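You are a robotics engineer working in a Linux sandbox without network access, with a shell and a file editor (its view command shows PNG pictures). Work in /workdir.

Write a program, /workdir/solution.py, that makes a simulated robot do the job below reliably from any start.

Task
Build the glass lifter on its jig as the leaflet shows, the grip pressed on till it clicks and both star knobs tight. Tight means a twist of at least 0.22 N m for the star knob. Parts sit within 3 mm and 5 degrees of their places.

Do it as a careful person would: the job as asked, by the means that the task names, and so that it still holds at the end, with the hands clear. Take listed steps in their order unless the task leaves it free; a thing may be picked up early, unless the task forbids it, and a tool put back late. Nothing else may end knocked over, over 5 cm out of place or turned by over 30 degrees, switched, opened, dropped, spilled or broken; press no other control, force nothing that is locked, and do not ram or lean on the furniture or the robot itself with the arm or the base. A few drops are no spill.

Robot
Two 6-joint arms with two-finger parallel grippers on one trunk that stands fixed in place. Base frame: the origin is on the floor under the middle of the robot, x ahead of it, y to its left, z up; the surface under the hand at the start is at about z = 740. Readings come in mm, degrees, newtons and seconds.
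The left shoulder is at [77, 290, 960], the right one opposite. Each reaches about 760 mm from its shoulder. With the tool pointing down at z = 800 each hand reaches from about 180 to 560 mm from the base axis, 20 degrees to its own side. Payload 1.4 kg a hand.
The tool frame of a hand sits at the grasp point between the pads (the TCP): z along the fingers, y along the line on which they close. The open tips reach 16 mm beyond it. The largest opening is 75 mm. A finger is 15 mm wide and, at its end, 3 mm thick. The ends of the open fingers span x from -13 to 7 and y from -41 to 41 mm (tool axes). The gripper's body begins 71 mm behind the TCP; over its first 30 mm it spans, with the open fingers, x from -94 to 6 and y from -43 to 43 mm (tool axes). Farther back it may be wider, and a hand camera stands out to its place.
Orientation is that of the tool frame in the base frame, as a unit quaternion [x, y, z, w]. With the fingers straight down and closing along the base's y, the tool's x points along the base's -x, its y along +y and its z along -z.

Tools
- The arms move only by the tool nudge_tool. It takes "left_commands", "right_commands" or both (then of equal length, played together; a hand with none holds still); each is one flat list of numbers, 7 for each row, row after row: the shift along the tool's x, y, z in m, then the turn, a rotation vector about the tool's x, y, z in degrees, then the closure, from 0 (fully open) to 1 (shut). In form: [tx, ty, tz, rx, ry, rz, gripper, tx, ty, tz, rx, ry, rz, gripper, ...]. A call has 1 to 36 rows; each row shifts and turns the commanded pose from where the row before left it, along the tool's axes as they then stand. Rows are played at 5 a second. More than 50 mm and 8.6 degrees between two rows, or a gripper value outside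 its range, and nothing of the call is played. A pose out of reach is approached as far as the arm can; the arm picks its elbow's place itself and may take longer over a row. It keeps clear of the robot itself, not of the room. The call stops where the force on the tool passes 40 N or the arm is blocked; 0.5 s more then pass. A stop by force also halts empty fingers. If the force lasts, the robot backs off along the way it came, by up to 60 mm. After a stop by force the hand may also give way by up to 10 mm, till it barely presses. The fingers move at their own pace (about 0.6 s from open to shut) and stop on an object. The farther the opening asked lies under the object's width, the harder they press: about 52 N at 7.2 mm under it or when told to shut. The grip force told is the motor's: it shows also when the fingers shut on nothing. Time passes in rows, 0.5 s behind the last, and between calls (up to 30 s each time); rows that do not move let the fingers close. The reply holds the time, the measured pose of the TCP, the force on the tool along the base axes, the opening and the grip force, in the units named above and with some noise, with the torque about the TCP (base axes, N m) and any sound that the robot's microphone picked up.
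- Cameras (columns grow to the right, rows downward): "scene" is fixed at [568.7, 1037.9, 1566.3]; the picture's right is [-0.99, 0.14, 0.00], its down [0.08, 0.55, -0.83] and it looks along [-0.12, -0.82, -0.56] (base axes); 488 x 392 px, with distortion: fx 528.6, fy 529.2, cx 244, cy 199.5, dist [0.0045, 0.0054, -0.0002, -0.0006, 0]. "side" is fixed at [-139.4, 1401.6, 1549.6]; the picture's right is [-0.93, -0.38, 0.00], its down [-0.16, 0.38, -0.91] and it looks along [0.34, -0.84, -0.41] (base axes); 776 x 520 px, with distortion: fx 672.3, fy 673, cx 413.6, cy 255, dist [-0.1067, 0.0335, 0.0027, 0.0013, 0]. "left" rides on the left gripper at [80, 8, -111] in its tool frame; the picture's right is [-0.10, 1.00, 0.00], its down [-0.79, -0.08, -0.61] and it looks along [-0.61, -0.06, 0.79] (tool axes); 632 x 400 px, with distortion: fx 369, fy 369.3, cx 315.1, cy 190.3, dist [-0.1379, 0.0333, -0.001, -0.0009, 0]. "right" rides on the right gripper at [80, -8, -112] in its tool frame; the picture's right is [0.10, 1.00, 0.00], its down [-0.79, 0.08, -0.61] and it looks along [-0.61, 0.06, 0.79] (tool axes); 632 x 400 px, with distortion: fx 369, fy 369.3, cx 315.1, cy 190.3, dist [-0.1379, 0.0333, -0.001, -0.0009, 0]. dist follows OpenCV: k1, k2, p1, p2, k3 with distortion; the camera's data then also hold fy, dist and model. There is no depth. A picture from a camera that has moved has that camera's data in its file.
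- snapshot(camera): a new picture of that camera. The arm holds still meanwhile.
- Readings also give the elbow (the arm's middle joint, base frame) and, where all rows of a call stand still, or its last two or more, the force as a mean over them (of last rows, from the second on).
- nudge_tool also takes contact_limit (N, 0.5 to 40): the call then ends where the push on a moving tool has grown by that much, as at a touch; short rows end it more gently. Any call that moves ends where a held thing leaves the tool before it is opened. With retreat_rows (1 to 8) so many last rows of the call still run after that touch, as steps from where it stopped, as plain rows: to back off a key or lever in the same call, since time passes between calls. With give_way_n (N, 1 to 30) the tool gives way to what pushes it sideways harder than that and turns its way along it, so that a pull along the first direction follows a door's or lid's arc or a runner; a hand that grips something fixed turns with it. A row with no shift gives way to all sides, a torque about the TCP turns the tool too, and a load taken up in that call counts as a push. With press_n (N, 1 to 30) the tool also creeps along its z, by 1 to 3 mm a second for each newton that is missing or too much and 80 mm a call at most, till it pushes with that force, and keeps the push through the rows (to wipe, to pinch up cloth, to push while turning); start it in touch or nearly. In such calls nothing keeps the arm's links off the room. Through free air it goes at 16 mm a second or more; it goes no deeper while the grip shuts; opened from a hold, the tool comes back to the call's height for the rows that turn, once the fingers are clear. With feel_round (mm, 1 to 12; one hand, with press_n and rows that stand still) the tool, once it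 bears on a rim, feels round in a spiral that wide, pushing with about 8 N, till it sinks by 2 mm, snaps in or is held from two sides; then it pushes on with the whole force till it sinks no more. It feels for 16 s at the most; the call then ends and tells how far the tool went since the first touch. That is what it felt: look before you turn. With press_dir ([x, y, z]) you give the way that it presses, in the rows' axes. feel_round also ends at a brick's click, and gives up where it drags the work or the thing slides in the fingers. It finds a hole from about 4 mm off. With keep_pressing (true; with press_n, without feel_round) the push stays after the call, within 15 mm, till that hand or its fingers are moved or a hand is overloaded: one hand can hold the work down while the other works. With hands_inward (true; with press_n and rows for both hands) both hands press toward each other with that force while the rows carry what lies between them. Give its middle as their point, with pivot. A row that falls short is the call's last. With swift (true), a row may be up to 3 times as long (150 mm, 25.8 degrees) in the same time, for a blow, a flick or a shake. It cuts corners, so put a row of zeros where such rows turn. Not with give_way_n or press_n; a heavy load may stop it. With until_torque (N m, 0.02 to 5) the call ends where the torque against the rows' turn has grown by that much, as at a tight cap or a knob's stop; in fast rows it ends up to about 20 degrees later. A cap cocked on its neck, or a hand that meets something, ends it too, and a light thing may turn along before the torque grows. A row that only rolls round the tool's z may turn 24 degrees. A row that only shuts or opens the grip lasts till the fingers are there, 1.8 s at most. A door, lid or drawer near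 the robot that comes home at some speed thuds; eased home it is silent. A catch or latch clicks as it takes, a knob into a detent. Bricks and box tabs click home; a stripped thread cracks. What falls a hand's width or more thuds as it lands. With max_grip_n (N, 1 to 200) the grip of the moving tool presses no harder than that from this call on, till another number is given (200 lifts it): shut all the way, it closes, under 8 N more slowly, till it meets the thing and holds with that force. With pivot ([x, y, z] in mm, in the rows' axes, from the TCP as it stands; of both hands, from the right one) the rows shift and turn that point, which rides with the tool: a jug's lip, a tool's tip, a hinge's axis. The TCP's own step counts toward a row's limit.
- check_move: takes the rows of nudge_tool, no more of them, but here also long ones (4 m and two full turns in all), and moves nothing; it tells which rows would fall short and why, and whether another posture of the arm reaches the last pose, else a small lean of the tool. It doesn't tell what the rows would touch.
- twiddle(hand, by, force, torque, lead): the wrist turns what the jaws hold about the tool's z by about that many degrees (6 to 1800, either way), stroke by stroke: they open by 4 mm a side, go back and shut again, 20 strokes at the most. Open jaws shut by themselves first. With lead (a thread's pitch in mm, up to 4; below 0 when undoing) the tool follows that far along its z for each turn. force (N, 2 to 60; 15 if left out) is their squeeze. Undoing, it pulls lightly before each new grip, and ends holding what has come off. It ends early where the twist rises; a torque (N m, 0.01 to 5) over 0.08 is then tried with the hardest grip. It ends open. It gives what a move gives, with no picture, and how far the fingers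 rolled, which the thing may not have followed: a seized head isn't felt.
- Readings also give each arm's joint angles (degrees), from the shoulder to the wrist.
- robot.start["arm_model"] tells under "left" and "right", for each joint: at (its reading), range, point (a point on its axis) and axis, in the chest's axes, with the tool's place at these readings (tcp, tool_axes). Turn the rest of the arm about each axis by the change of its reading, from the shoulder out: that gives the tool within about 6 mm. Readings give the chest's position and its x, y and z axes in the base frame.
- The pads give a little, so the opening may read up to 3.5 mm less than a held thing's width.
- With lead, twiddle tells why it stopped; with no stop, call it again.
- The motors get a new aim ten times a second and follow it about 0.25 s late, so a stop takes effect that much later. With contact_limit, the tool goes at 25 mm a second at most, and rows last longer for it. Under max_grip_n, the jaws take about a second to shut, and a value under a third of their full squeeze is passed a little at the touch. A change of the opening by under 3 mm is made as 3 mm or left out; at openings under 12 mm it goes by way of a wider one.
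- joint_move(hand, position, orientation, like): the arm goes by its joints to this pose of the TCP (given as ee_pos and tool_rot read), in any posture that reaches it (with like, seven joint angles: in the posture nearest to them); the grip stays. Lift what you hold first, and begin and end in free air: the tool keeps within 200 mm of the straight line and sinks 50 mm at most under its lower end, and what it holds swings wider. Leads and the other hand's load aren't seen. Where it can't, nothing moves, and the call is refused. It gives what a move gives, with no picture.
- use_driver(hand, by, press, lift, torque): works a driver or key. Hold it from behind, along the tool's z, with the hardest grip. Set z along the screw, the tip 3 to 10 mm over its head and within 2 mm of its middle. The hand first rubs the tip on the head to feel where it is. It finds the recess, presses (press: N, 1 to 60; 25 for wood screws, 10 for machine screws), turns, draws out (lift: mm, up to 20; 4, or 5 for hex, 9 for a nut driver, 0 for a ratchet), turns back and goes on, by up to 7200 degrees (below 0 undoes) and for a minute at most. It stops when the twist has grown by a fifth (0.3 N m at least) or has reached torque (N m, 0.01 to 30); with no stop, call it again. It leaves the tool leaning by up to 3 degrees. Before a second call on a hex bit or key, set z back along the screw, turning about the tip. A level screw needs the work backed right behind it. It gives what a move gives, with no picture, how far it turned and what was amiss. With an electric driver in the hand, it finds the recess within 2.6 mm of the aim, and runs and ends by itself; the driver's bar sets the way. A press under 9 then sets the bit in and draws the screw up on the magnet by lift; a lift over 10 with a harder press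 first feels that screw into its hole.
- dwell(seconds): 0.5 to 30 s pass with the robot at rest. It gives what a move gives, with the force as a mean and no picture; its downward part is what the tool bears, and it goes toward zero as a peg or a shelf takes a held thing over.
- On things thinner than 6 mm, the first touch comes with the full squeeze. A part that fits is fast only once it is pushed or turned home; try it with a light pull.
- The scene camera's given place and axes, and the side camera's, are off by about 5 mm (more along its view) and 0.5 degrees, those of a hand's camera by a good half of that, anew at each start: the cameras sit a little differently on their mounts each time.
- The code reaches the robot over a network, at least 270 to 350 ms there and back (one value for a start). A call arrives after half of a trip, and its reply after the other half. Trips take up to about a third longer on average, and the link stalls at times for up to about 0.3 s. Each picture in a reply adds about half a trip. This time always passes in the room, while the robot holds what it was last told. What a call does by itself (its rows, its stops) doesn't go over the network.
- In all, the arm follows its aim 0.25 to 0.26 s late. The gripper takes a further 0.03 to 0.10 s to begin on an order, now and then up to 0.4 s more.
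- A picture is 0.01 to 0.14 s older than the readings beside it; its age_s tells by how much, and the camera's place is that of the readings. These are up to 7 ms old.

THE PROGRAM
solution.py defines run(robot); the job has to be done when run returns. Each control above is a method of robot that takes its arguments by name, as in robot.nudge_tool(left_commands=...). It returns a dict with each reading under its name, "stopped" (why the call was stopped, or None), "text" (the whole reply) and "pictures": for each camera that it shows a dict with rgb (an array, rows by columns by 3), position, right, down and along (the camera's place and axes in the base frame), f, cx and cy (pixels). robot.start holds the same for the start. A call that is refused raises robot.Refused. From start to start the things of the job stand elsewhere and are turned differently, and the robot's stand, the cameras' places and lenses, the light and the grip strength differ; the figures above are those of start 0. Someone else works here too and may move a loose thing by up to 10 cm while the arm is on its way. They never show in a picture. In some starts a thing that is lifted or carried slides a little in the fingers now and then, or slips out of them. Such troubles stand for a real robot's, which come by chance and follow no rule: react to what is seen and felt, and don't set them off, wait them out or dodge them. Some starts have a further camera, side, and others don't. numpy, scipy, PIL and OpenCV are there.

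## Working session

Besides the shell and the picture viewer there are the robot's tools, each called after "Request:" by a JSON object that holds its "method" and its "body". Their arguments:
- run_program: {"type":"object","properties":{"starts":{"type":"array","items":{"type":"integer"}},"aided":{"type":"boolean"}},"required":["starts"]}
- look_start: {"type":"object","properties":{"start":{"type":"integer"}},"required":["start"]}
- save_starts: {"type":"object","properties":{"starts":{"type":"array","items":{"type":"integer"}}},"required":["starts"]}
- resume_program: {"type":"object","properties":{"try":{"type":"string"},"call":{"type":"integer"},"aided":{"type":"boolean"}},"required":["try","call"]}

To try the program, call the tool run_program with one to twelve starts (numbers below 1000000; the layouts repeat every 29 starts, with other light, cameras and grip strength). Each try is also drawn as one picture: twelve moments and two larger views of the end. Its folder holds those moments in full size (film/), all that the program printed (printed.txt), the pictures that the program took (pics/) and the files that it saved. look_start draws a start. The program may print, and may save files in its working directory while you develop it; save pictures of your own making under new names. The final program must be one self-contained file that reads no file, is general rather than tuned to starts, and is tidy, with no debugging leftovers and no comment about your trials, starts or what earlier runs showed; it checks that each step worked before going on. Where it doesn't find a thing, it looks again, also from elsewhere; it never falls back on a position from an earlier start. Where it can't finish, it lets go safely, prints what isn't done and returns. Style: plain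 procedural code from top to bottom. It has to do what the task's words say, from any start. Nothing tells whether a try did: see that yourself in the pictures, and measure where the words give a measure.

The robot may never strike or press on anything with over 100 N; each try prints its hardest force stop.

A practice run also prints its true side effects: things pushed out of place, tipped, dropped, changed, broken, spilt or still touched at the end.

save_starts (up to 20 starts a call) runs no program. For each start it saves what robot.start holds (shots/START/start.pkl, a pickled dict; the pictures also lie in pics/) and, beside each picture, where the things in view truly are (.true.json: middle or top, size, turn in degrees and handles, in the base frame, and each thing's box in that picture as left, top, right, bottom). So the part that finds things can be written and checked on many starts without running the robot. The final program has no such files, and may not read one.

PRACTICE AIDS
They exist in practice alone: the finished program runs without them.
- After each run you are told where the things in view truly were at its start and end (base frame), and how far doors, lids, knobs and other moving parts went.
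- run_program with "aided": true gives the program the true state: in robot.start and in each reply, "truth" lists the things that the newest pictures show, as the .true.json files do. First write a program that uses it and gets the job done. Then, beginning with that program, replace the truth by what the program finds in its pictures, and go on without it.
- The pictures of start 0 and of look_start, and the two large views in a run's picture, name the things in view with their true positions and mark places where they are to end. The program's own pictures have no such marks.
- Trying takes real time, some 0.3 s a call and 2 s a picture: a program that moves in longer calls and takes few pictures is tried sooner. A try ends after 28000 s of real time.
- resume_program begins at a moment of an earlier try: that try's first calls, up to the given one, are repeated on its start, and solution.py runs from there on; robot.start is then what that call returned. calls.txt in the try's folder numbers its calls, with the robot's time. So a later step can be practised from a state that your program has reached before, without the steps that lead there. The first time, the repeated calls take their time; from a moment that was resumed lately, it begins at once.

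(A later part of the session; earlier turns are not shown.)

```bash
cd /workdir && cat src/40_vision.py src/50_find.py
```

```text
# ------------------------------------------------------------------ fitting shapes to pictures

def project(p, X):
    """Pixels of points that are given in the camera's frame."""
    z = np.maximum(X[..., 2], 1e-3)
    x, y = X[..., 0] / z, X[..., 1] / z
    k1, k2, p1, p2, k3 = p['dist']
    r2 = np.minimum(x * x + y * y, 2.5)
    k = 1 + r2 * (k1 + r2 * (k2 + r2 * k3))
    return np.stack([p['f'] * (x * k + 2 * p1 * x * y + p2 * (r2 + 2 * x * x)) + p['cx'],
                     p['fy'] * (y * k + p1 * (r2 + 2 * y * y) + 2 * p2 * x * y) + p['cy']], -1)


def sample(image, u):
    u = np.clip(u, -9, 9999).astype(np.float32)
    return cv2.remap(image, u[..., 0], u[..., 1], cv2.INTER_LINEAR, borderMode=cv2.BORDER_REPLICATE)


def camera_pose(p):
    return true_chain(p['hand'], p['link'])[2] @ ARM[p['hand']]['mount']


def cover(p, T, pieces, grow):
    """The pixels that convex pieces hide; T is their pose in the camera's frame."""
    mask = np.zeros(p['image'].shape[:2], np.uint8)
    for corners in pieces:
        if len(corners) < 12:
            corners = np.vstack([corners, *[(corners + np.roll(corners, k, 0)) / 2 for k in range(1, 5)]])
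        X = apply(T, corners)
        X = X[X[:, 2] > 10]
        if len(X) > 2 and (np.hypot(X[:, 0], X[:, 1]) / X[:, 2]).min() < 1.5:
            cv2.fillConvexPoly(mask, cv2.convexHull(np.clip(project(p, X), -3000, 3000).round().astype(np.int32)), 1)
    return cv2.dilate(mask, cv2.getStructuringElement(cv2.MORPH_ELLIPSE, (2 * grow + 1, 2 * grow + 1)))


def mask_hand(p):
    p['mask'] = cover(p, inv(ARM[p['hand']]['mount']), hand_pieces(p['hand'], p['width']), 3)


def develop(h, raw):
    """Prepares a hand camera's picture: colours balanced on the blue table, the gripper masked."""
    arm = ARM[h]
    image = cv2.GaussianBlur(raw['rgb'].astype(np.float32), (0, 0), 0.6)
    p = {key: raw[key] for key in ('f', 'fy', 'cx', 'cy', 'dist')}
    p.update(hand=h, link=arm['link'], width=arm['width'], image=image)
    mask_hand(p)
    free = image[p['mask'] == 0] + 6
    blue = free[(free[:, 2] > 1.12 * free[:, 0]) & (free[:, 2] > free[:, 1]) & (free[:, 2] > 60)]
    if len(blue) > 4000 or (len(blue) > 200 and 'table' not in arm):
        arm['table'] = np.median(blue, 0)
    table = arm.get('table', TABLE_COLOUR)
    p['image'] = (image * TABLE_COLOUR / table).astype(np.float32)
    return p


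def snapshot(h):
    return develop(h, STATE['robot'].snapshot(camera=h)['pictures'][h])


def in_view(p, X, u, mask):
    rows, columns = mask.shape
    ok = (X[..., 2] > 20) & (np.hypot(X[..., 0], X[..., 1]) < 1.35 * X[..., 2])
    ok &= (u[..., 0] > 3) & (u[..., 0] < columns - 4) & (u[..., 1] > 3) & (u[..., 1] < rows - 4)
    ok[ok] = mask[u[ok][:, 1].round().astype(int), u[ok][:, 0].round().astype(int)] == 0
    return ok


def edges_in_picture(p, T, shape, mask, blockers=()):
    """The edges that show, their places in the camera's frame, their pixels and their outward normals."""
    E = outline(shape, inv(T)[:3, 3])
    X = apply(T, E[:, POINT])
    u = project(p, X)
    ok = in_view(p, X, u, mask)
    for pose, other in blockers:
        ok[ok] = ~crossings(other, apply(inv(pose), X[ok]), inv(pose)[:3, 3])[0]
    E, X, u = E[ok], X[ok], u[ok]
    along, out = (project(p, X + 0.05 * E[:, columns] @ T[:3, :3].T) - u for columns in (ALONG, OUT))
    n = unit(np.c_[along[:, 1], -along[:, 0]])
    return E, X, u, n * np.where((n * out).sum(1) < 0, -1, 1)[:, None], ok.mean() if len(ok) else 0.0


def warmth(colour):
    return (colour[..., 0] - colour[..., 2]) / (colour.mean(-1) + 10)


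def contrast(kind, outer, inner, ground):
    """The step in colour across edges. A grey part is told from its ground by hue, so that shadows do not count."""
    step, kind = outer - inner, kind[:, None]
    grey, on_wood = kind == GREY, (warmth(ground) > 0.2) | (warmth(outer) > 0.28)
    strength = np.where(grey & on_wood, step @ GREY_ON_WOOD, (step * TINT[kind]).sum(2))
    unknown = (kind == ANY) | (grey & ~on_wood & (warmth(ground) > -0.13))
    return np.where(unknown, np.sqrt((step ** 2).mean(2)), strength) * ~(grey & ~on_wood & (warmth(inner) > 0.28))


def response(p, u, n, kind, offsets):
    """Edge strength at half-pixel offsets along the normals."""
    s = np.r_[offsets[0] - np.arange(4, 0, -1) / 2, offsets, offsets[-1] + np.arange(1, 5) / 2]
    at, side = u[:, None] + s[None, :, None] * n[:, None], 1.2 * np.c_[-n[:, 1], n[:, 0]][:, None]
    profile = sum(sample(p['image'], at + k * side) for k in (-1, 0, 1)) / 3
    tinted = (profile * TINT[kind][:, None]).sum(2)
    line = 0.75 * (tinted[:, 8:] + tinted[:, :-8]) - 1.5 * tinted[:, 4:-4] - 0.45 * np.abs(tinted[:, 8:] - tinted[:, :-8])
    strength = contrast(kind, profile[:, 6:-2], profile[:, 2:-6], profile[:, -2:].mean(1, keepdims=True))
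    strength = np.where((kind == LINE)[:, None], line, strength)
    return strength / (0.04 * profile.mean((1, 2)) + 4)[:, None]


def peaks(strength, offsets):
    """The three strongest edges along each normal: offsets and strengths."""
    middle = strength[:, 1:-1]
    tops = np.where((middle >= strength[:, :-2]) & (middle > strength[:, 2:]) & (middle > 0.45), middle, 0)
    k, i = np.argsort(-tops, 1)[:, :3], np.arange(len(strength))[:, None]
    a, b, c = (strength[i, k + d] for d in range(3))
    return offsets[k + 1] + 0.5 * np.clip(0.5 * (a - c) / np.minimum(a - 2 * b + c, -1e-6), -1, 1), tops[i, k]


def fit(p, expected, shape, sigma, T=None, reaches=(8, 4, 2.5), mask=None, blockers=()):
    """Fits a shape's pose in the camera's frame. sigma: how far it may be from the expected pose, in its own axes."""
    mask = p['mask'] if mask is None else mask
    prior = np.diag(1 / np.square(np.array(sigma, float))) if np.ndim(sigma) == 1 else sigma
    T = expected if T is None else T
    for reach in reaches:
        E, X, u, n, share = edges_in_picture(p, T, shape, mask, blockers)
        if len(E) < 8:
            return dict(T=T, score=0.0, count=0, share=share)
        offsets = np.arange(-reach, reach + 0.1, 0.5)
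        strength = response(p, u, n, E[:, KIND].astype(int), offsets)
        strength[sample(mask, u[:, None] + offsets[None, :, None] * n[:, None]) > 0] = 0
        found, power = peaks(strength, offsets)
        G = np.stack([((project(p, X + 0.01 * axis) - u) * n).sum(1) / 0.01 for axis in T[:3, :3].T], 1)
        J = np.c_[G, np.radians(np.cross(E[:, POINT], G))]
        worth = power / (power + 1.5) * np.sqrt(power / (power.max(1, keepdims=True) + 1e-9))
        d, off_prior, i = np.zeros(6), untwist(inv(expected) @ T), np.arange(len(E))
        for soft in np.geomspace(0.6 * reach, max(0.5, 0.15 * reach), 6):
            w = worth / (1 + ((found - (J @ d)[:, None]) / soft) ** 2 / 2) ** 2
            k = w.argmax(1)
            weighted = J * (w[i, k] * E[:, WEIGHT] / (0.5 + 0.3 * soft) ** 2)[:, None]
            H, pull = weighted.T @ J, weighted.T @ found[i, k]
            d = np.linalg.solve(H + prior, pull - prior @ off_prior)
        T = T @ twist(d)
    good = (np.abs(found[i, k] - J @ d) < np.maximum(1.0, 0.5 * p['f'] / X[:, 2])) & (power[i, k] > 0.7)
    return dict(T=T, H=H, pull=pull - H @ d, edges=E, good=good, count=int(good.sum()), share=share,
                score=float(good @ E[:, WEIGHT] / E[:, WEIGHT].sum()))


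def slide(p, T, shape, radius, step=2.0, mask=None, blockers=()):
    """The best shift of a shape across the picture, within a radius in pixels, and how well it matches there."""
    mask = p['mask'] if mask is None else mask
    E, X, u, n, _ = edges_in_picture(p, T, shape, 0 * mask, blockers)
    if len(E) < 8:
        return T, 0.0
    span = np.arange(-radius, radius + 0.1, step)
    shifts = np.stack(np.meshgrid(span, span), -1).reshape(-1, 2)
    image = cv2.GaussianBlur(p['image'], (0, 0), 0.6 * step)
    at, across, kind = u[:, None] + shifts, n[:, None] * (0.5 + 0.6 * step), E[:, KIND].astype(int)
    A, B, C = (sample(image, at + k * across) for k in (1, -1, 0))
    a, b, c = ((v * TINT[kind][:, None]).sum(2) for v in (A, B, C))
    line = 2 * (a + b - 2 * c) - np.abs(a - b)
    strength = np.where((kind == LINE)[:, None], line, contrast(kind, A, B, A)).clip(0)
    match = E[:, WEIGHT] @ np.where(sample(mask, at) > 0, 0.1, strength / (strength + 20)) / E[:, WEIGHT].sum()
    best = shifts[match.argmax()] / p['f'] * X[:, 2].mean()
    return shift([*best, 0]) @ T, match.max()


def spin(p, T, shape, angles, mask=None, blockers=()):
    """The pose, among turns about the shape's own axis, whose edges show most strongly."""
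    mask = p['mask'] if mask is None else mask
    poses, matches = [T @ frame(rz(a)) for a in angles], []
    for pose in poses:
        E, _, u, n, _ = edges_in_picture(p, pose, shape, mask, blockers)
        power = response(p, u, n, E[:, KIND].astype(int), np.arange(-1, 1.1, 0.5)).max(1).clip(0) if len(E) else 0
        matches.append((E[:, WEIGHT] * (power / (power + 2) - 0.3)).sum())
    return poses[int(np.argmax(matches))]


# ------------------------------------------------------------------ calibration

TABLE_COLOUR = np.array([110.0, 130.0, 160.0])
ARM_MEAN = np.r_[0, -0.8, -0.5, np.zeros(9)]
ARM_SPREAD = np.array([1.5, 1.0, 1.2, 2.0, 2.0, 3.0, 2.0, 3.0, 1.0, 0.25, 0.3, 0.01])


def fit_mount(h, pictures):
    """Finds how a camera sits on its gripper, from the outline of the fingers."""
    arm = ARM[h]
    stated = inv(arm['stated mount'])
    prior = adjoint(stated).T @ np.diag(1 / np.square([3, 3, 3, 0.3, 0.3, 0.3])) @ adjoint(stated)
    views = [(p, finger_edges(h, p['width']), 0 * p['mask']) for p in pictures]
    starts = [fit(p, stated, shape, prior, slide(p, stated, shape, 26, 2, blank)[0], (12, 8, 5, 3), blank)
              for p, shape, blank in views]
    T = max(starts, key=lambda m: m['count'])['T']
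    for reach in (5, 3, 2.5):
        fits = [fit(p, T, shape, [1e-3] * 6, None, (reach,), blank) for p, shape, blank in views]
        fits = [m for m in fits if m['count']]
        pull = sum(m['pull'] for m in fits) - prior @ untwist(inv(stated) @ T)
        T = T @ twist(np.linalg.solve(sum(m['H'] for m in fits) + prior, pull))
    arm['mount'] = inv(T)
    log(h, 'mount', untwist(stated @ arm['mount']), np.array([m['score'] for m in fits]))  #D
    for p in pictures:
        mask_hand(p)


def calibrate():
    """Fits the errors of the arms' joints and bases, and the jig's place, to all sightings of the jig."""
    n = len(ARM_SPREAD)
    lift = np.zeros(2 * n + 3)
    lift[[8, n + 8]] = 4.0
    prior = np.linalg.inv(np.diag(np.r_[ARM_SPREAD, ARM_SPREAD, 100, 100, 30] ** 2) + np.outer(lift, lift))
    for _ in range(3):
        jig = STATE['jig']
        A, b = prior.copy(), -prior @ np.r_[ARM['left']['errors'] - ARM_MEAN, ARM['right']['errors'] - ARM_MEAN, 0, 0, 0]
        for h, link, seen, spread in STATE['sightings']:
            places, axes, T = true_chain(h, link)
            placed = T @ ARM[h]['mount'] @ seen
            half_turn = frame(rz(180 * (placed[:3, 0] @ jig[:3, 0] < 0)))
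            placed = placed @ half_turn
            miss = np.r_[jig[:3, 3] - placed[:3, 3], rotvec(jig[:3, :3] @ placed[:3, :3].T)]
            joints, about_jig = levers(places, axes, jig[:3, 3]), shift(-jig[:3, 3])
            J, k = np.zeros((6, 2 * n + 3)), n * HANDS.index(h)
            J[:, k:k + n] = np.c_[joints, adjoint(about_jig @ shift(shoulder(h)))]
            J[[0, 1, 5], [-3, -2, -1]] = -1
            turn = adjoint(frame(jig[:3, :3]) @ half_turn)
            W = np.linalg.inv(turn @ spread @ turn.T + 0.08 ** 2 * joints @ joints.T + np.diag([0.04] * 3 + [4e-4] * 3))
            W /= 1 + miss @ W @ miss / 30
            A += J.T @ W @ J
            b += J.T @ W @ miss
        d = np.linalg.solve(A, b)
        ARM['left']['errors'] = ARM['left']['errors'] + d[:n]
        ARM['right']['errors'] = ARM['right']['errors'] + d[n:2 * n]
        STATE['jig'] = frame(rz(yaw_of(jig) + d[-1]), jig[:3, 3] + [d[-3], d[-2], 0])


def record_sighting(p, m):
    """Keeps a good fit of the jig for the calibration."""
    if m['score'] > 0.7 and m['count'] > 80:
        STATE['sightings'].append((p['hand'], p['link'], m['T'], 4 * np.linalg.inv(m['H'] + 1e-4 * np.eye(6))))
        return True
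    return False


# ------------------------------------------------------------------ finding the parts

CELL = 2.0
CORNER = np.array([130.0, -780.0])
GRID = CORNER + CELL * np.stack(np.meshgrid(np.arange(390), np.arange(690), indexing='ij'), -1)
HUES = dict(table=(0, 0), grey=(0.37, 0.16), wood=(0.92, 0.54), yellow=(1.44, 1.05), red=(1.68, 0.33))
# colour, height of the face that shows it, width of the clear margin around the part, turns to try
LOOKS = dict(jig=('warm', 0, 20, range(0, 180, 6)), body=('warm', 15, 14, range(0, 180, 6)),
             pad=('grey', 5, 12, [0]), spring=('grey', 7, 10, [0]), grip=('dark', 8, 10, range(0, 180, 10)),
             knob=('red', 14, 10, [0]))
TURNS = {'pad': np.arange(0, 360, 4), 'knob': np.arange(-24, 25, 4), 'knob flipped': np.arange(-24, 25, 4)}
COUNT = dict(pad=2, spring=2, body=1, grip=1, knob=2)


def colours(p):
    """How much each pixel looks like each material, from 0 to 1."""
    if 'colours' not in p:
        light = np.log((cv2.GaussianBlur(p['image'], (0, 0), 0.9) + 6) / TABLE_COLOUR).astype(np.float32)
        u, v = light[..., 0] - light[..., 2], light[..., 1] - light[..., 2]
        nearest = np.argmin([(u - a) ** 2 + 2 * (v - b) ** 2 for a, b in HUES.values()], 0)
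        maps = {name: (nearest == k).astype(np.float32) for k, name in enumerate(HUES)}
        maps['grey'] = np.clip((u - 0.08) / 0.16, 0, 1) * (nearest < 2)
        maps['dark'] = maps['grey'] * np.clip(1 - 3 * light.mean(2), 0, 1)
        maps['warm'] = maps['wood'] + maps['yellow']
        maps['white'] = ((nearest == 1) & (light.mean(2) > 0)).astype(np.float32)
        p['colours'] = maps
    return p['colours']


def from_above(p, places, height, images, mask=None, farthest=620.0):
    """Lays images onto level places at a height. Gives them, and which places the picture shows."""
    X = apply(inv(camera_pose(p)), np.dstack([places, np.full(places.shape[:2], height)]))
    u = project(p, X)
    seen = in_view(p, X, u, p['mask'] if mask is None else mask) & (np.linalg.norm(X, axis=2) < farthest)
    return [sample(image, u) for image in images], seen.astype(np.float32)


def footprint(kind, T, size, corner):
    """The cells that a part covers."""
    cells = np.zeros(size, np.uint8)
    for corners in SHAPE[kind]['corners']:
        hull = cv2.convexHull(((apply(T, corners)[:, 1::-1] - corner[::-1]) / CELL * 16).round().astype(np.int32))
        cv2.fillConvexPoly(cells, hull, 1, shift=4)
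    return cells


def grown(cells, mm):
    n = 2 * int(round(mm / CELL)) + 1
    return cv2.dilate(cells, cv2.getStructuringElement(cv2.MORPH_ELLIPSE, (n, n)))


def ground_and(p, colour):
    """How much each pixel looks like a colour, and like the ground; once the jig is known, its wood is ground."""
    maps = colours(p)
    if 'room' not in STATE:
        return maps[colour], maps['table']
    wood = maps['wood'] * cover(p, inv(camera_pose(p)) @ STATE['jig'], SHAPE['jig']['corners'], 2)
    return maps[colour] - wood * (colour == 'warm'), maps['table'] + wood


def candidates(p, kind, floor, near=None, radius=0.0, most=4, least=0.4):
    """Places where the colours suggest a part, best first."""
    colour, height, margin, turns = LOOKS[kind]
    half = int((max(np.linalg.norm(c[:, :2], axis=1).max() for c in SHAPE[kind]['corners']) + margin + 6) / CELL)
    stride = 3 if half > 60 else 1
    half -= half % stride
    places = GRID[::stride, ::stride]
    if near is not None:
        span = np.arange(-(radius + half * CELL), radius + half * CELL, stride * CELL)
        places = near[:2] + np.dstack(np.meshgrid(span, span, indexing='ij'))
    (own, table), seen = from_above(p, places, floor + height, ground_and(p, colour))
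    matches = []
    for turn in turns:
        inside = footprint(kind, frame(rz(turn)), (2 * half + 1,) * 2, -half * CELL * np.ones(2))
        around = grown(inside, margin + 4) - grown(inside, 4)
        terms = (2 * own - 1, inside[::stride, ::stride]), (0.5 * table - 1.5 * own, around[::stride, ::stride])
        matches.append(sum(cv2.filter2D(a * seen, -1, k / np.float32(k.sum()), borderType=0) for a, k in terms))
    best, match, found = np.argmax(matches, 0), np.max(matches, 0), []
    if near is not None:
        match[np.linalg.norm(places - near[:2], axis=2) > radius] = 0
    while len(found) < most and match.max() > least:
        cell = np.unravel_index(match.argmax(), match.shape)
        found.append((frame(rz(turns[best[cell]]), [*places[cell], floor]), match[cell]))
        match[np.linalg.norm(places - places[cell], axis=2) < CELL * half] = 0
    return found


def match_part(p, kind, T, level=(1.5, 0.7), search=8.0, turns=(), mask=None, blockers=()):
    """Fits a part that rests near a pose. level: how well its height and lean are known. Adds the world pose."""
    camera, shape = camera_pose(p), SHAPE[kind]
    expected = inv(camera) @ T
    sigma = [2 * search, 2 * search, level[0], level[1], level[1], 0.01 if kind == 'spring' else 15]
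    radius = np.clip(search * p['f'] / max(expected[2, 3], 80), 4, 60)
    swings = (-5, -2.5, 0, 2.5, 5) if family(kind) in ('body', 'grip') and search > 5 else (0,)
    start = max((slide(p, expected @ frame(rz(a)), shape, radius, max(1.0, radius / 12), mask, blockers)
                 for a in swings), key=lambda tried: tried[1])[0]
    ray = start[:3, 3]
    start[:3, 3] = ray * (expected[:3, 2] @ expected[:3, 3]) / (expected[:3, 2] @ ray)
    m = fit(p, expected, shape, sigma, start, (9, 5, 3) if kind in ('jig', 'body') else (5, 3), mask, blockers)
    if len(turns):
        start = spin(p, m['T'], shape, turns, mask, blockers)
        m = fit(p, start, shape, sigma, None, (3,), mask, blockers)
    m = fit(p, frame(expected[:3, :3] @ rz(yaw_of(inv(expected) @ m['T'])), expected[:3, 3]), shape, sigma, m['T'],
            (2.5,), mask, blockers)
    return dict(m, kind=kind, pose=camera @ m['T'])


def find(p, kind):
    """The upright parts of a kind that a picture shows on the table."""
    return [dict(match_part(p, kind, T, turns=TURNS.get(kind, ())), colour=colour) for T, colour in candidates(p, kind, TABLE)]


def find_jig(pictures):
    """Finds the jig in the pictures and calibrates the arms on it. Gives whether both hands have seen it well."""
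    STATE['sightings'], firsts = [], []
    for p in pictures:
        tries = [match_part(p, 'jig', T, (20, 4), 20) for rise in (0, 20, -20)
                 for T, _ in candidates(p, 'jig', JIG_TOP + rise, most=1)]
        m = max(tries, key=lambda tried: tried['score'], default=None)
        if m and m['share'] > 0.45 and m['score'] + m['share'] > 1.35 and record_sighting(p, m):
            firsts.append(m)
        m and log('jig', p['hand'], m['pose'][:3, 3], m['score'], m['count'], m['share'])  #D
    if not firsts:
        return False
    pose = max(firsts, key=lambda m: m['count'])['pose']
    STATE['jig'] = frame(rz(yaw_of(pose) % 180), [*pose[:2, 3], JIG_TOP])
    for level, search in (((8, 2), 20), ((3, 1), 6)):
        calibrate()
        STATE['sightings'] = []
        for p in pictures:
            record_sighting(p, match_part(p, 'jig', STATE['jig'], level, search))
    calibrate()
    return all(sum(sighting[0] == h for sighting in STATE['sightings']) > 1 for h in HANDS)


def tab_count(m):
    """Of a pad's match: how many edges of its tab are found, less those that are missed."""
    return (2 * m['good'][np.hypot(*m['edges'][:, :2].T) > 47] - 1).sum() if m['count'] else 0


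def evidence(m):
    """How surely a match is the part: above 0.3 is good."""
    return max(0.0, m['score'] - 0.45) / 0.45 * m['colour'] * min(1.0, m['share'] + 0.1)


def take_stock(pictures, kind):
    """The loose parts of a kind that the pictures agree on, surest first."""
    groups = []
    for m in sorted((m for p in pictures for m in find(p, kind)), key=evidence, reverse=True):
        group = next((g for g in groups if apart(g[0]['pose'], m['pose']) < 18), None)
        if group is not None:
            group.append(m)
        elif evidence(m) > 0.3:
            groups.append([m])
    groups.sort(key=lambda g: -sum(map(evidence, g)))
    log('stock', kind, [(g[0]['pose'][:2, 3].round(), round(sum(map(evidence, g)), 1)) for g in groups])  #D
    return [dict(kind=kind, pose=agreed_pose(g)) for g in groups]


def agreed_pose(matches):
    """The level pose that most of the matches share."""
    period = SYMMETRY[matches[0]['kind']] or 360
    weights = np.array([evidence(m) * (m['count'] / m['T'][2, 3]) for m in matches])
    yaws = np.array([yaw_of(m['pose']) for m in matches])
    agree = np.abs(wrap(yaws[:, None] - yaws, period)) < 6
    place = weights @ np.array([m['pose'][:3, 3] for m in matches]) / weights.sum()
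    if matches[0]['kind'] == 'pad':
        weights *= np.clip([tab_count(m) for m in matches], 0.3, 8)
    return frame(rz(yaws[(agree @ weights + 0.01 * weights).argmax()]), place)


def map_room(pictures):
    """Maps the bare table, and how high whatever else stands on it may be. The leaflet leans back from its foot."""
    bare, shown, white = (np.zeros(GRID.shape[:2], np.float32) for _ in range(3))
    for p in pictures:
        (table, paper), seen = from_above(p, GRID, TABLE, [colours(p)['table'], colours(p)['white']], farthest=750)
        bare, shown, white = bare + seen * table, shown + seen, white + seen * paper
    bare = cv2.morphologyEx((bare > 0.5).astype(np.uint8), cv2.MORPH_OPEN, np.ones((3, 3), np.uint8))
    for thing in [*STATE['things'], dict(kind='jig', pose=STATE['jig'])]:
        bare |= grown(footprint(thing['kind'], thing['pose'], bare.shape, CORNER), 22)
    blocked = ((1 - bare) * (shown > 0) * (GRID[..., 0] > STATE['jig'][0, 3] + 40)).astype(np.uint8)
    blocked = cv2.morphologyEx(blocked, cv2.MORPH_OPEN, np.ones((25, 25), np.uint8))
    paper = cv2.morphologyEx(blocked * (white > 0.4 * shown), cv2.MORPH_CLOSE, np.ones((41, 41), np.uint8))
    depth = np.cumsum(blocked, 0) * CELL
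    leans = (paper * (depth < 40)).sum(0) > 10
    STATE['bare'] = bare
    heights = blocked * np.where(leans, np.minimum(10 + 1.45 * depth, 275), 275)
    STATE['room'] = TABLE + grown(heights.astype(np.float32), 10)
```

```bash
cd /workdir && cat src/55_fallen.py src/60_plan.py
```

```text
# ------------------------------------------------------------------ finding a part again

# the turns to try for each way in which a part can lie, from the turn that its colours suggest
WAYS = {'spring tipped': range(0, 180, 20), 'grip tipped': (0, 180), 'grip flipped': (0,),
        'knob tipped': range(0, 360, 20), 'knob flipped': (0,)}
LEANS = [lean * rz(way)[:, 0] for lean in (9, 18) for way in range(0, 360, 60)]
FLAT, ANYHOW = (0.8, 0.7), (3.0, 3.0)


def on_jig(T):
    x, y, _ = np.abs(apply(inv(STATE['jig']), T[:3, 3]))
    return x < 195 and y < 60


def floor_under(T):
    return JIG_TOP if on_jig(T) else TABLE


def neighbours(p, thing, T=None):
    """The other parts around a part, with their poses in a picture, for what they hide."""
    camera, T = inv(camera_pose(p)), thing['pose'] if T is None else T
    return [(camera @ other['pose'], SHAPE[other['kind']]) for other in STATE['things']
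            if other is not thing and apart(other['pose'], T) < 280]


def faces_wrongly(p, m):
    """Whether a grip's match takes its open side for its back, or the reverse: only the back is evenly bright."""
    T = m['T'] @ LYING.get(m['kind'], np.eye(4))
    facing = unit(inv(T)[:3, 3])[2]
    x, y = np.meshgrid(np.arange(-42.0, 43, 2), np.arange(-10.0, 11))
    X = apply(T, np.dstack([x, y, 0 * x + GRIP_TOP * (facing > 0)]))
    u = project(p, X)
    seen = in_view(p, X, u, p['mask']).all(0)
    if seen.sum() < 6 or abs(facing) < 0.35:
        return False
    return (np.ptp(np.log(np.median(sample(p['image'], u).mean(2)[:, seen], 1) + 4)) > 0.3) == (facing > 0)


def likeness(p, m, others):
    """How well a match's outline encloses the part's colour, where no other part shows."""
    pieces, own = SHAPE[m['kind']]['corners'], ground_and(p, LOOKS[family(m['kind'])][0])[0]
    inside, free = cover(p, m['T'], pieces, 0) > 0, p['mask'] == 0
    around = (cover(p, m['T'], pieces, int(6 * p['f'] / max(m['T'][2, 3], 100)) + 2) > 0) & ~inside
    for pose, shape in others:
        around &= cover(p, pose, shape['corners'], 2) == 0
    return own[inside & free].sum() / ((inside & free).sum() + 20) - own[around & free].sum() / ((around & free).sum() + 20)


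def judge(p, thing, kind, T, level, search=9.0):
    """Fits a loose part that lies in a given way, and rates the match: above 0.3 is good."""
    others = neighbours(p, thing, T)
    m = match_part(p, kind, T, level, search, TURNS.get(kind, ()), None, others)
    if kind == 'pad':
        kept = match_part(p, kind, T, level, search, np.arange(-40, 41, 4), None, others)
        m = m if tab_count(m) > max(0, tab_count(kept) + 3) else kept
    if m['count'] < 20 or (level is not FLAT and gap_to_things(apply(m['pose'], load_points(kind)), [thing], 8) > 6):
        return dict(m, score=0.0, merit=0.0)
    if family(kind) == 'grip' and faces_wrongly(p, m):
        m['score'] *= 0.65
    m['colour'] = np.clip(0.25 + likeness(p, m, others), 0, 1.2)
    doubts = (kind in LYING) + (level is not FLAT) + 3 * (kind == 'pad' and tab_count(m) < 2)
    return dict(m, merit=evidence(m) * 0.87 ** doubts)


def resting(kind, R, floor, eye, middle):
    """The pose of a part that is turned as R and rests on a floor, with its middle in line with a point from the eye."""
    points = load_points(kind) @ R.T
    centre = (points.min(0) + points.max(0)) / 2
    height = floor + centre[2] - points[:, 2].min()
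    return frame(R, eye + (middle - eye) * (height - eye[2]) / (middle[2] - eye[2]) - centre)


def ways_to_lie(kind, T, eye):
    """Where an upright part seems to stand, it may also lie on its side or back, or lean or lie on something."""
    R, floor, middle = T[:3, :3], T[2, 3], apply(T, [0, 0, LOOKS[kind][1]])
    yield kind, T, FLAT
    for other, turns in WAYS.items():
        for turn in turns if family(other) == kind else ():
            for level, rise in ((FLAT, 0), (ANYHOW, 4)):
                yield other, resting(other, R @ rz(turn), floor + rise, eye, middle), level
    for lean in [np.zeros(3), *LEANS]:
        leaning = resting(kind, R @ rotm(lean), floor + PAD_THICK * (not lean.any()), eye, middle)
        yield kind, shift([*(T[:2, 3] - leaning[:2, 3]) * (kind in ('pad', 'body')), 0]) @ leaning, ANYHOW


def spot(p, thing, near, radius):
    """The best match of a loose part in a picture, on the table or on the jig, however it lies; or None."""
    kind, eye, best = family(thing['kind']), camera_pose(p)[:3, 3], dict(merit=0.0)
    known = [t['pose'] for t in STATE['things'] if t is not thing and family(t['kind']) == kind]
    if 'bound for' in thing:
        m = judge(p, thing, kind, thing['bound for'], ANYHOW, 5.0)
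        best = m if m['score'] > 0.7 and m['share'] > 0.5 else best
    for floor in (TABLE, JIG_TOP):
        for T, _ in candidates(p, kind, floor, near, radius, 3, 0.25):
            if floor_under(T) != floor or any(apart(T, other) < 18 for other in known):
                continue
            for lying, pose, level in ways_to_lie(kind, T, eye):
                if level is not FLAT and gap_to_things(apply(pose, load_points(lying)), [thing], 20) > 15:
                    continue
                m = judge(p, thing, lying, pose, level)
                if m['merit'] > best['merit'] and all(apart(m['pose'], other) > 18 for other in known):
                    best = m
                    if m['score'] > 0.92 and m['merit'] > 0.75 and lying == kind and level is FLAT:
                        return m
    return best if best['merit'] > 0.3 else None


def recheck(p, thing):
    """Fits a loose part where it should lie, or else nearby. Gives the match or None."""
    kind, T, level = thing['kind'], thing['pose'], ANYHOW
    if lean_of(T) < 3.5 and abs(T[2, 3] - floor_under(T)) < 4.5:
        T, level = frame(rz(yaw_of(T)), [*T[:2, 3], floor_under(T)]), FLAT
    m = judge(p, thing, kind, T, level)
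    if m['score'] < 0.85 or m['count'] < 25 or kind not in COUNT:
        ray = unit(T[:3, 3] - camera_pose(p)[:3, 3])
        others = [judge(p, thing, kind, shift(depth * ray) @ T @ frame(rz(turn)), level, 5.0)
                  for depth, turn in ((-6, 0), (6, 0), (0, 0), (0, -12), (0, 12))]
        m = max([m, *others], key=lambda tried: tried['merit'])
    if m['score'] < 0.8 or m['count'] < 25 or kind not in COUNT:
        log('recheck poor', kind, m['score'], m['count'], m['merit'])  #D
        anew = spot(p, thing, T[:3, 3], 130)
        good = m['score'] > 0.62 and m['count'] >= 25
        m = m if good and (anew is None or anew['merit'] < m['merit'] + 0.08) else anew
    return m
# ------------------------------------------------------------------ planning

ROUND = range(0, 360, 15)
# pinch: height of the pinched faces' middle; tips: lowest height of the finger tips; turns of the hand on the
# part; offsets along it; squeeze in N; slant: how far the hand's pitch may be from the best one for one point of cost
GRASP = dict(pad=dict(pinch=17, tips=9, width=12.0, turns=(0, 90, 180, 270), offsets=(0,), squeeze=200, slant=22),
             spring=dict(pinch=7.5, tips=2.5, width=24.9, turns=ROUND, offsets=(0,), squeeze=20, slant=22),
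             body=dict(pinch=39.6, tips=26, width=21.7, turns=(0, 180), offsets=(0, -20, 20), squeeze=200, slant=15),
             grip=dict(pinch=7.5, tips=2, width=29.0, turns=(0, 180), offsets=(0, -18, 18, -36), squeeze=30, slant=15),
             knob=dict(pinch=12.6, tips=4, width=41.0, turns=ROUND, offsets=(0,), squeeze=200, slant=15))
GRASP.update({'spring tipped': dict(GRASP['spring'], pinch=19, tips=12, width=13.6, turns=(0, 180), squeeze=12),
              'grip tipped': dict(GRASP['grip'], pinch=23, tips=16, width=13.7, offsets=(0, -18, 18), squeeze=20),
              'knob tipped': dict(GRASP['knob'], pinch=21, tips=14, width=18.0, turns=(0, 180), squeeze=30),
              'grip flipped': dict(GRASP['grip'], pinch=7, offsets=(-38,), slant=8, pitch=40),
              'knob flipped': dict(GRASP['knob'], pinch=6.5, tips=2, slant=8, pitch=40)})
DEPTH = dict(pad=36, spring=11, body=22, grip=11, knob=14)
WEIGHT_OF = dict(pad=0.6, spring=0.0, body=2.0, grip=0.2, knob=0.2)
RAKE_TIPS = dict(pad=10, spring=4, body=36, grip=4, knob=5)
PITCHES = (0, 8, 16, 23, 29, 35, 40, -10, -20, -30)
GAP, NARROW_GAP = 16.0, 7.0
SHELF = 140.0


def hand_points(h, width):
    """Points on the outside of the gripper, its camera and the wrist, in the tool frame."""
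    z = np.array([16, 11, 6, 0, -7, -14, -24, -36, -51, -68])
    back, thick = np.interp(-z, [-16, 14, 51, 68], [-9, -28, -53, -80]), np.interp(-z, [-16, 14, 51], [2, 6.5, 23])
    fingers = [(x, f * (width / 2 + y), level) for level, b, t in zip(z, back, thick)
               for x in (7.5, b / 2 + 3.75, b) for y in (0, t) for f in (1, -1)]
    wide = max(43, width / 2 + 23)
    body = itertools.product(np.linspace(-94, 7, 5), np.linspace(-wide, wide, 5), (-69, -101))
    camera = itertools.product((35, 64, 96), 8 * SIDE[h] + np.array([-18, 0, 18]), (-94, -130))
    wrist = [circle(45, level, -44, 8) for level in (-140, -190, -240)]
    return np.vstack([fingers, list(body), list(camera), *wrist])


def map_at(cells, X):
    index = np.clip(((X[:, :2] - CORNER) / CELL).round().astype(int), 0, np.array(cells.shape) - 1)
    return cells[index[:, 0], index[:, 1]]


def gap_to_things(X, ignore, least):
    """The least distance of points from the jig and the parts, if that is under a given one."""
    for thing in [*STATE['things'], dict(kind='jig', pose=STATE['jig'])]:
        if any(thing is other for other in ignore):
            continue
        shape, Y = SHAPE[thing['kind']], apply(inv(thing['pose']), X)
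        for corners, planes in zip(shape['corners'], shape['planes']):
            near = Y[((Y > corners.min(0) - least) & (Y < corners.max(0) + least)).all(1)]
            if len(near):
                least = min(least, (near @ planes[:, :3].T + planes[:, 3]).max(1).min())
        if least < 0:
            break
    return least


def clearance(X, ignore=()):
    """The least distance of points from the room, the jig and the parts."""
    return gap_to_things(X, ignore, min(25.0, (X[:, 2] - map_at(STATE['room'], X)).min()))


def grasp_pose(kind, turn, pitch, offset):
    """The tool's pose on a part."""
    g = GRASP[kind]
    depth = (g['pinch'] - g['tips'] - 8 * abs(np.sin(np.radians(pitch)))) / np.cos(np.radians(pitch))
    return frame(rz(turn)) @ pointing([offset, 0, g['pinch']], 0, pitch) @ shift([1, 0, depth - 16])


def off_shelf(h, q):
    """How far the hand stays in front of the robot's own shelf."""
    corners = [(96, -20, -130), (96, 20, -130), (96, -20, -94), (96, 20, -94), (-94, -45, -70), (-94, 45, -70),
               (7, -60, -70), (7, 60, -70)]
    return apply(forward(h, q), corners)[:, 0].min() - SHELF


def strain(h, poses):
    """The cost of the worst of some tool poses: high near the joints' limits, infinite out of reach."""
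    worst = 0.0
    for T in poses:
        q = joints_for(h, T)
        if q is None or off_shelf(h, q) < 0:
            return np.inf
        margin = np.minimum(q - LOW, HIGH - q) / [20, 20, 25, 8, 30, 20]
        worst = max(worst, 1.5 * (np.clip(1 - margin, 0, 1) ** 2).sum() + (q[5] / 170) ** 2 + (q[0] / 70) ** 2)
    return worst


def pose_cost(h, T, hover, width, ignore):
    """The cost of working at a tool pose that is reached from a hover pose."""
    cost = strain(h, (T, hover))
    if cost < np.inf:
        points = hand_points(h, width)
        free = clearance(np.vstack([apply(between(T, hover, s), points) for s in (0, 0.2, 0.5, 1)]), ignore)
        aside = clearance(apply(shift([0, 0, 7]) @ T, points), ignore)
        cost += np.inf if free < 1 else max(0, 9 - aside) / 3
    return cost


def backed_off(T, mm):
    return T @ shift([0, 0, -mm])


def raised(T, mm):
    return shift([0, 0, mm]) @ T


def hold_costs(h, thing, pose, taking):
    """The cost of each way to hold a part at a pose, by turn, pitch and offset."""
    kind = thing['kind']
    g = GRASP[kind]
    costs = np.zeros((len(g['turns']), len(PITCHES), len(g['offsets'])))
    for index in np.ndindex(costs.shape):
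        T = pose @ grasp_pose(kind, g['turns'][index[0]], PITCHES[index[1]], g['offsets'][index[2]])
        costs[index] = pose_cost(h, T, backed_off(T, 55) if taking else raised(T, 55), g['width'] + GAP, [thing])
        if taking and costs[index] == np.inf:
            costs[index] = 4 + pose_cost(h, T, backed_off(T, 55), g['width'] + NARROW_GAP, [thing])
    return costs


def best_move(thing, goal, exact, taking=None):
    """The cheapest way to move a part to a goal, if any, in one go: cost, hand and grasp. exact: it must be level there."""
    kind, best = thing['kind'], (np.inf, None, None)
    g = GRASP[kind]
    for h in HANDS:
        take = hold_costs(h, thing, thing['pose'], True) if taking is None else taking[h]
        if take.min() == np.inf:
            continue
        put = np.zeros_like(take) if goal is None else hold_costs(h, thing, goal, False)
        slant = (np.array(PITCHES)[:, None] - g.get('pitch', 0)) / (g['slant'] if exact else 30)
        awkward = slant ** 2 + (np.array(g['offsets']) / 25) ** 2
        costs = take + awkward + (put if kind == 'pad' else put.min(0))
        turn, pitch, offset = np.unravel_index(costs.argmin(), costs.shape)
        if costs.min() < best[0]:
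            best = costs.min(), h, grasp_pose(kind, g['turns'][turn], PITCHES[pitch], g['offsets'][offset])
    return best


def elbow_room(thing):
    """For each cell, how far the bare table around it is free of all but this part; below 0 where it is not free."""
    free = STATE['bare'] * (STATE['room'] <= TABLE)
    for other in [*STATE['things'], dict(kind='jig', pose=STATE['jig'])]:
        if other is not thing:
            free = free * (1 - footprint(other['kind'], other['pose'], free.shape, CORNER))
    free = np.pad(free.astype(np.uint8), 1)
    return (cv2.distanceTransform(free, cv2.DIST_L2, 5) - cv2.distanceTransform(1 - free, cv2.DIST_L2, 5))[1:-1, 1:-1] * CELL


def free_spots(thing, goal):
    """Places on the bare table where a part can be set down on its way to a goal, the handiest first."""
    size = np.linalg.norm(load_points(thing['kind'])[:, :2], axis=1).max()
    width = elbow_room(thing)
    reach = [[np.linalg.norm(GRID - shoulder(h)[:2], axis=2) if np.linalg.norm(T[:2, 3] - shoulder(h)[:2]) < 680 else 9e3
              + 0 * width for h in HANDS] for T in (thing['pose'], goal)]
    cost = sum((np.abs(np.array(pair) - 390).min(0) / 90) ** 2 for pair in reach)
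    cost = cost + np.linalg.norm(GRID - goal[:2, 3], axis=2) / 400 + np.clip(size + 50 - width, 0, None) / 20
    cost[(width < size + 14) | (GRID[..., 0] < 250)] = np.inf
    spots = []
    while len(spots) < 4 and cost.min() < np.inf:
        spots.append(GRID[np.unravel_index(cost.argmin(), cost.shape)])
        cost[np.linalg.norm(GRID - spots[-1], axis=2) < 70] = np.inf
    return spots


def plan_move(thing, goal):
    """Plans a part's way to the jig: cost, hand, grasp, and a pose on the table if it has to be regripped there."""
    taking = {h: hold_costs(h, thing, thing['pose'], True) for h in HANDS}
    best = (*best_move(thing, goal, True, taking), None)
    if best[0] > 4.5 and min(costs.min() for costs in taking.values()) < np.inf:
        turns = dict(pad=(0, 90, 180, 270), grip=(0, 45, 90, 135), body=(0,)).get(thing['kind'], (0,))
        for place, turn in itertools.product(free_spots(thing, goal), turns):
            stop = frame(goal[:3, :3] @ rz(turn), [*place, TABLE])
            cost, h, grasp = best_move(thing, stop, False, taking)
            if cost + 2 < best[0]:
                start, thing['pose'] = thing['pose'], stop
                cost += 2 + best_move(thing, goal, True)[0]
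                thing['pose'] = start
                best = min(best, (cost, h, grasp, stop), key=lambda plan: plan[0])
    return best


def hook_point(thing, R, pull, aside):
    """Where, from a part's middle, fingers that are turned as R meet it when they come along a line beside that middle."""
    X, across = SHAPE[thing['kind']]['edges'][:, POINT] @ thing['pose'][:3, :3].T, np.cross(UP, pull)
    X = X[(X[:, 2] > RAKE_TIPS[family(thing['kind'])]) & (np.abs(X @ across - aside) < 9)]
    if not len(X):
        return np.zeros(3)
    first = X[(X[:, 2] * (R[:, 2] @ pull) / R[2, 2] - X @ pull).argmax()]
    return first + (aside - first @ across) * across


def rake_pose(thing, R, pull, aside):
    """Where shut fingers, turned as R, go down behind a part to draw it along."""
    hook, tips = hook_point(thing, R, pull, aside), RAKE_TIPS[family(thing['kind'])]
    corners = np.array([[-9, 0, 16], [7, 0, 16]]) @ R.T
    lowest = corners[:, 2].min()
    rise = max(0.0, (hook[2] - tips - corners[:, 2].mean() + lowest) / -R[2, 2])
    touch = R @ [-1 - 0.3 * rise, 0, 16 - rise]
    return frame(R, thing['pose'][:3, 3] + (hook - touch) * [1, 1, 0] - 12 * pull + (tips - lowest) * UP)


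def drawn_along(thing, R, pull, aside, length):
    """The poses of a part, one for every 10 mm that it is drawn. Hooked beside its middle, a grip swings round."""
    T, hook, turn, poses = thing['pose'], hook_point(thing, R, pull, aside) * [1, 1, 0], 0.0, []
    for gone in np.arange(0, length + 1, 10):
        lever = rz(turn) @ hook
        poses.append(frame(rz(turn) @ T[:3, :3], T[:3, 3] + hook + gone * pull - lever))
        turn += np.degrees(10 * np.cross(lever, pull)[2] / (30 ** 2 + lever @ lever)) * (aside != 0)
    return poses


def reach_needed(h, kind, T):
    """How far out a hand must go to get behind a part; within easy reach, no less is counted."""
    out = T[:2, 3] - shoulder(h)[:2]
    return max(485, np.linalg.norm(out) + 25 * abs(T[:2, 0] @ unit(out)) * (family(kind) == 'grip'))


def plan_rake(thing):
    """Plans how to draw a part nearer or into the open: cost, hand, turn of the tool, way, line and length of the pull."""
    kind, pose, best = thing['kind'], thing['pose'], (np.inf, None, None, None, None, None)
    free, points = elbow_room(thing), load_points(kind)
    for h, lean, roll, bearing in itertools.product(HANDS, (0, 20, 30, 38, 45, 51, 56, 61), range(-105, 106, 15), (-20, 0, 20)):
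        out = (pose[:3, 3] - shoulder(h)) * [1, 1, 0]
        R = rz(np.degrees(np.arctan2(out[1], out[0])) + bearing) @ ry(-lean) @ rz(roll) @ FLIP
        inward = unit(R[:, 1] * [1, 1, 0]) * (-1 if R[:, 1] @ out > 0 else 1)
        if strain(h, [frame(R, pose[:3, 3] + 16 * (UP - R[:, 2]))]) == np.inf:
            continue
        for swerve, aside in itertools.product((0, -12, 12) if lean else (0, 180), (0, -22, 22) if family(kind) == 'grip' else (0,)):
            pull = rz(swerve) @ inward
            slant = np.degrees(np.arcsin(min(1, abs(pose[:3, 0] @ pull)))) * (family(kind) in ('grip', 'body'))
            start = rake_pose(thing, R, pull, aside)
            if 38 < slant < (91 if aside else 78) or strain(h, [start]) == np.inf:
                continue
            poses = drawn_along(thing, R, pull, aside, 40 if aside else 160)
            gaps = np.array([map_at(free, apply(T, points)).min() for T in poses])
            needed = np.array([reach_needed(h, kind, T) for T in poses])
            worth = (needed[0] - needed) / 12 - np.arange(len(poses)) / 10 - np.clip(30 - gaps, 0, None) / 6
            worth = np.where(np.minimum.accumulate(gaps) >= min(gaps[0] - 2, 12), worth - worth[0], 0)
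            length = 10.0 * worth.argmax()
            cost = (lean / 40) ** 2 + (wrap(swerve, 180) / 10) ** 2 + (min(slant, 30) / 18) ** 2 - worth.max()
            if length and cost < best[0]:
                cost += max(pose_cost(h, T, raised(T, 35), 0, [thing])
                            for T in (shift(s * pull) @ start for s in np.linspace(0, length + 8, 4)))
                best = min(best, (cost, h, R, pull, aside, length), key=lambda plan: plan[0])
    return best


def route(h, goal, width):
    """A joint path to a tool pose that keeps the hand and its load clear, and as low as that allows."""
    arm = ARM[h]
    start, end = arm['q'], joints_for(h, goal, 4)
    if end is None:
        raise Failed('a pose is out of reach')
    points, ignore = np.vstack([hand_points(h, width), hand_points(h, arm['width'])]), []
    if arm['held']:
        points, ignore = np.vstack([points, apply(arm['in hand'], load_points(arm['held']['kind']))]), [arm['held']]
    tried = []
    for lift, tuck in itertools.product((0, 4, 8, 14, 22, 32), (0, 1)):
        up = np.array([0, -lift * (1 + tuck), lift * tuck * 1.2, lift * (1 - 0.2 * tuck), 0, 0])
        stops = [start, *(np.clip(q + up, np.minimum(LOW, q), np.maximum(HIGH, q)) for q in (start, end)), end]
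        legs = [np.linspace(a, b, 2 + int(np.abs(b - a).max() / 3))[1:] for a, b in zip(stops, stops[1:])]
        path = np.vstack(legs)
        free = [min(clearance(apply(true_chain(h, q)[2], points), ignore), off_shelf(h, q) + 16) for q in (start, *path)]
        tried.append((min(free) - min(16, free[0], free[-1]), path))
        if tried[-1][0] > -1.5:
            break
    spare, path = max(tried, key=lambda option: option[0])
    log(h, 'route', len(tried), spare)  #D
    if spare < -12:
        raise Failed('there is no clear way for the %s hand' % h)
    return path
```

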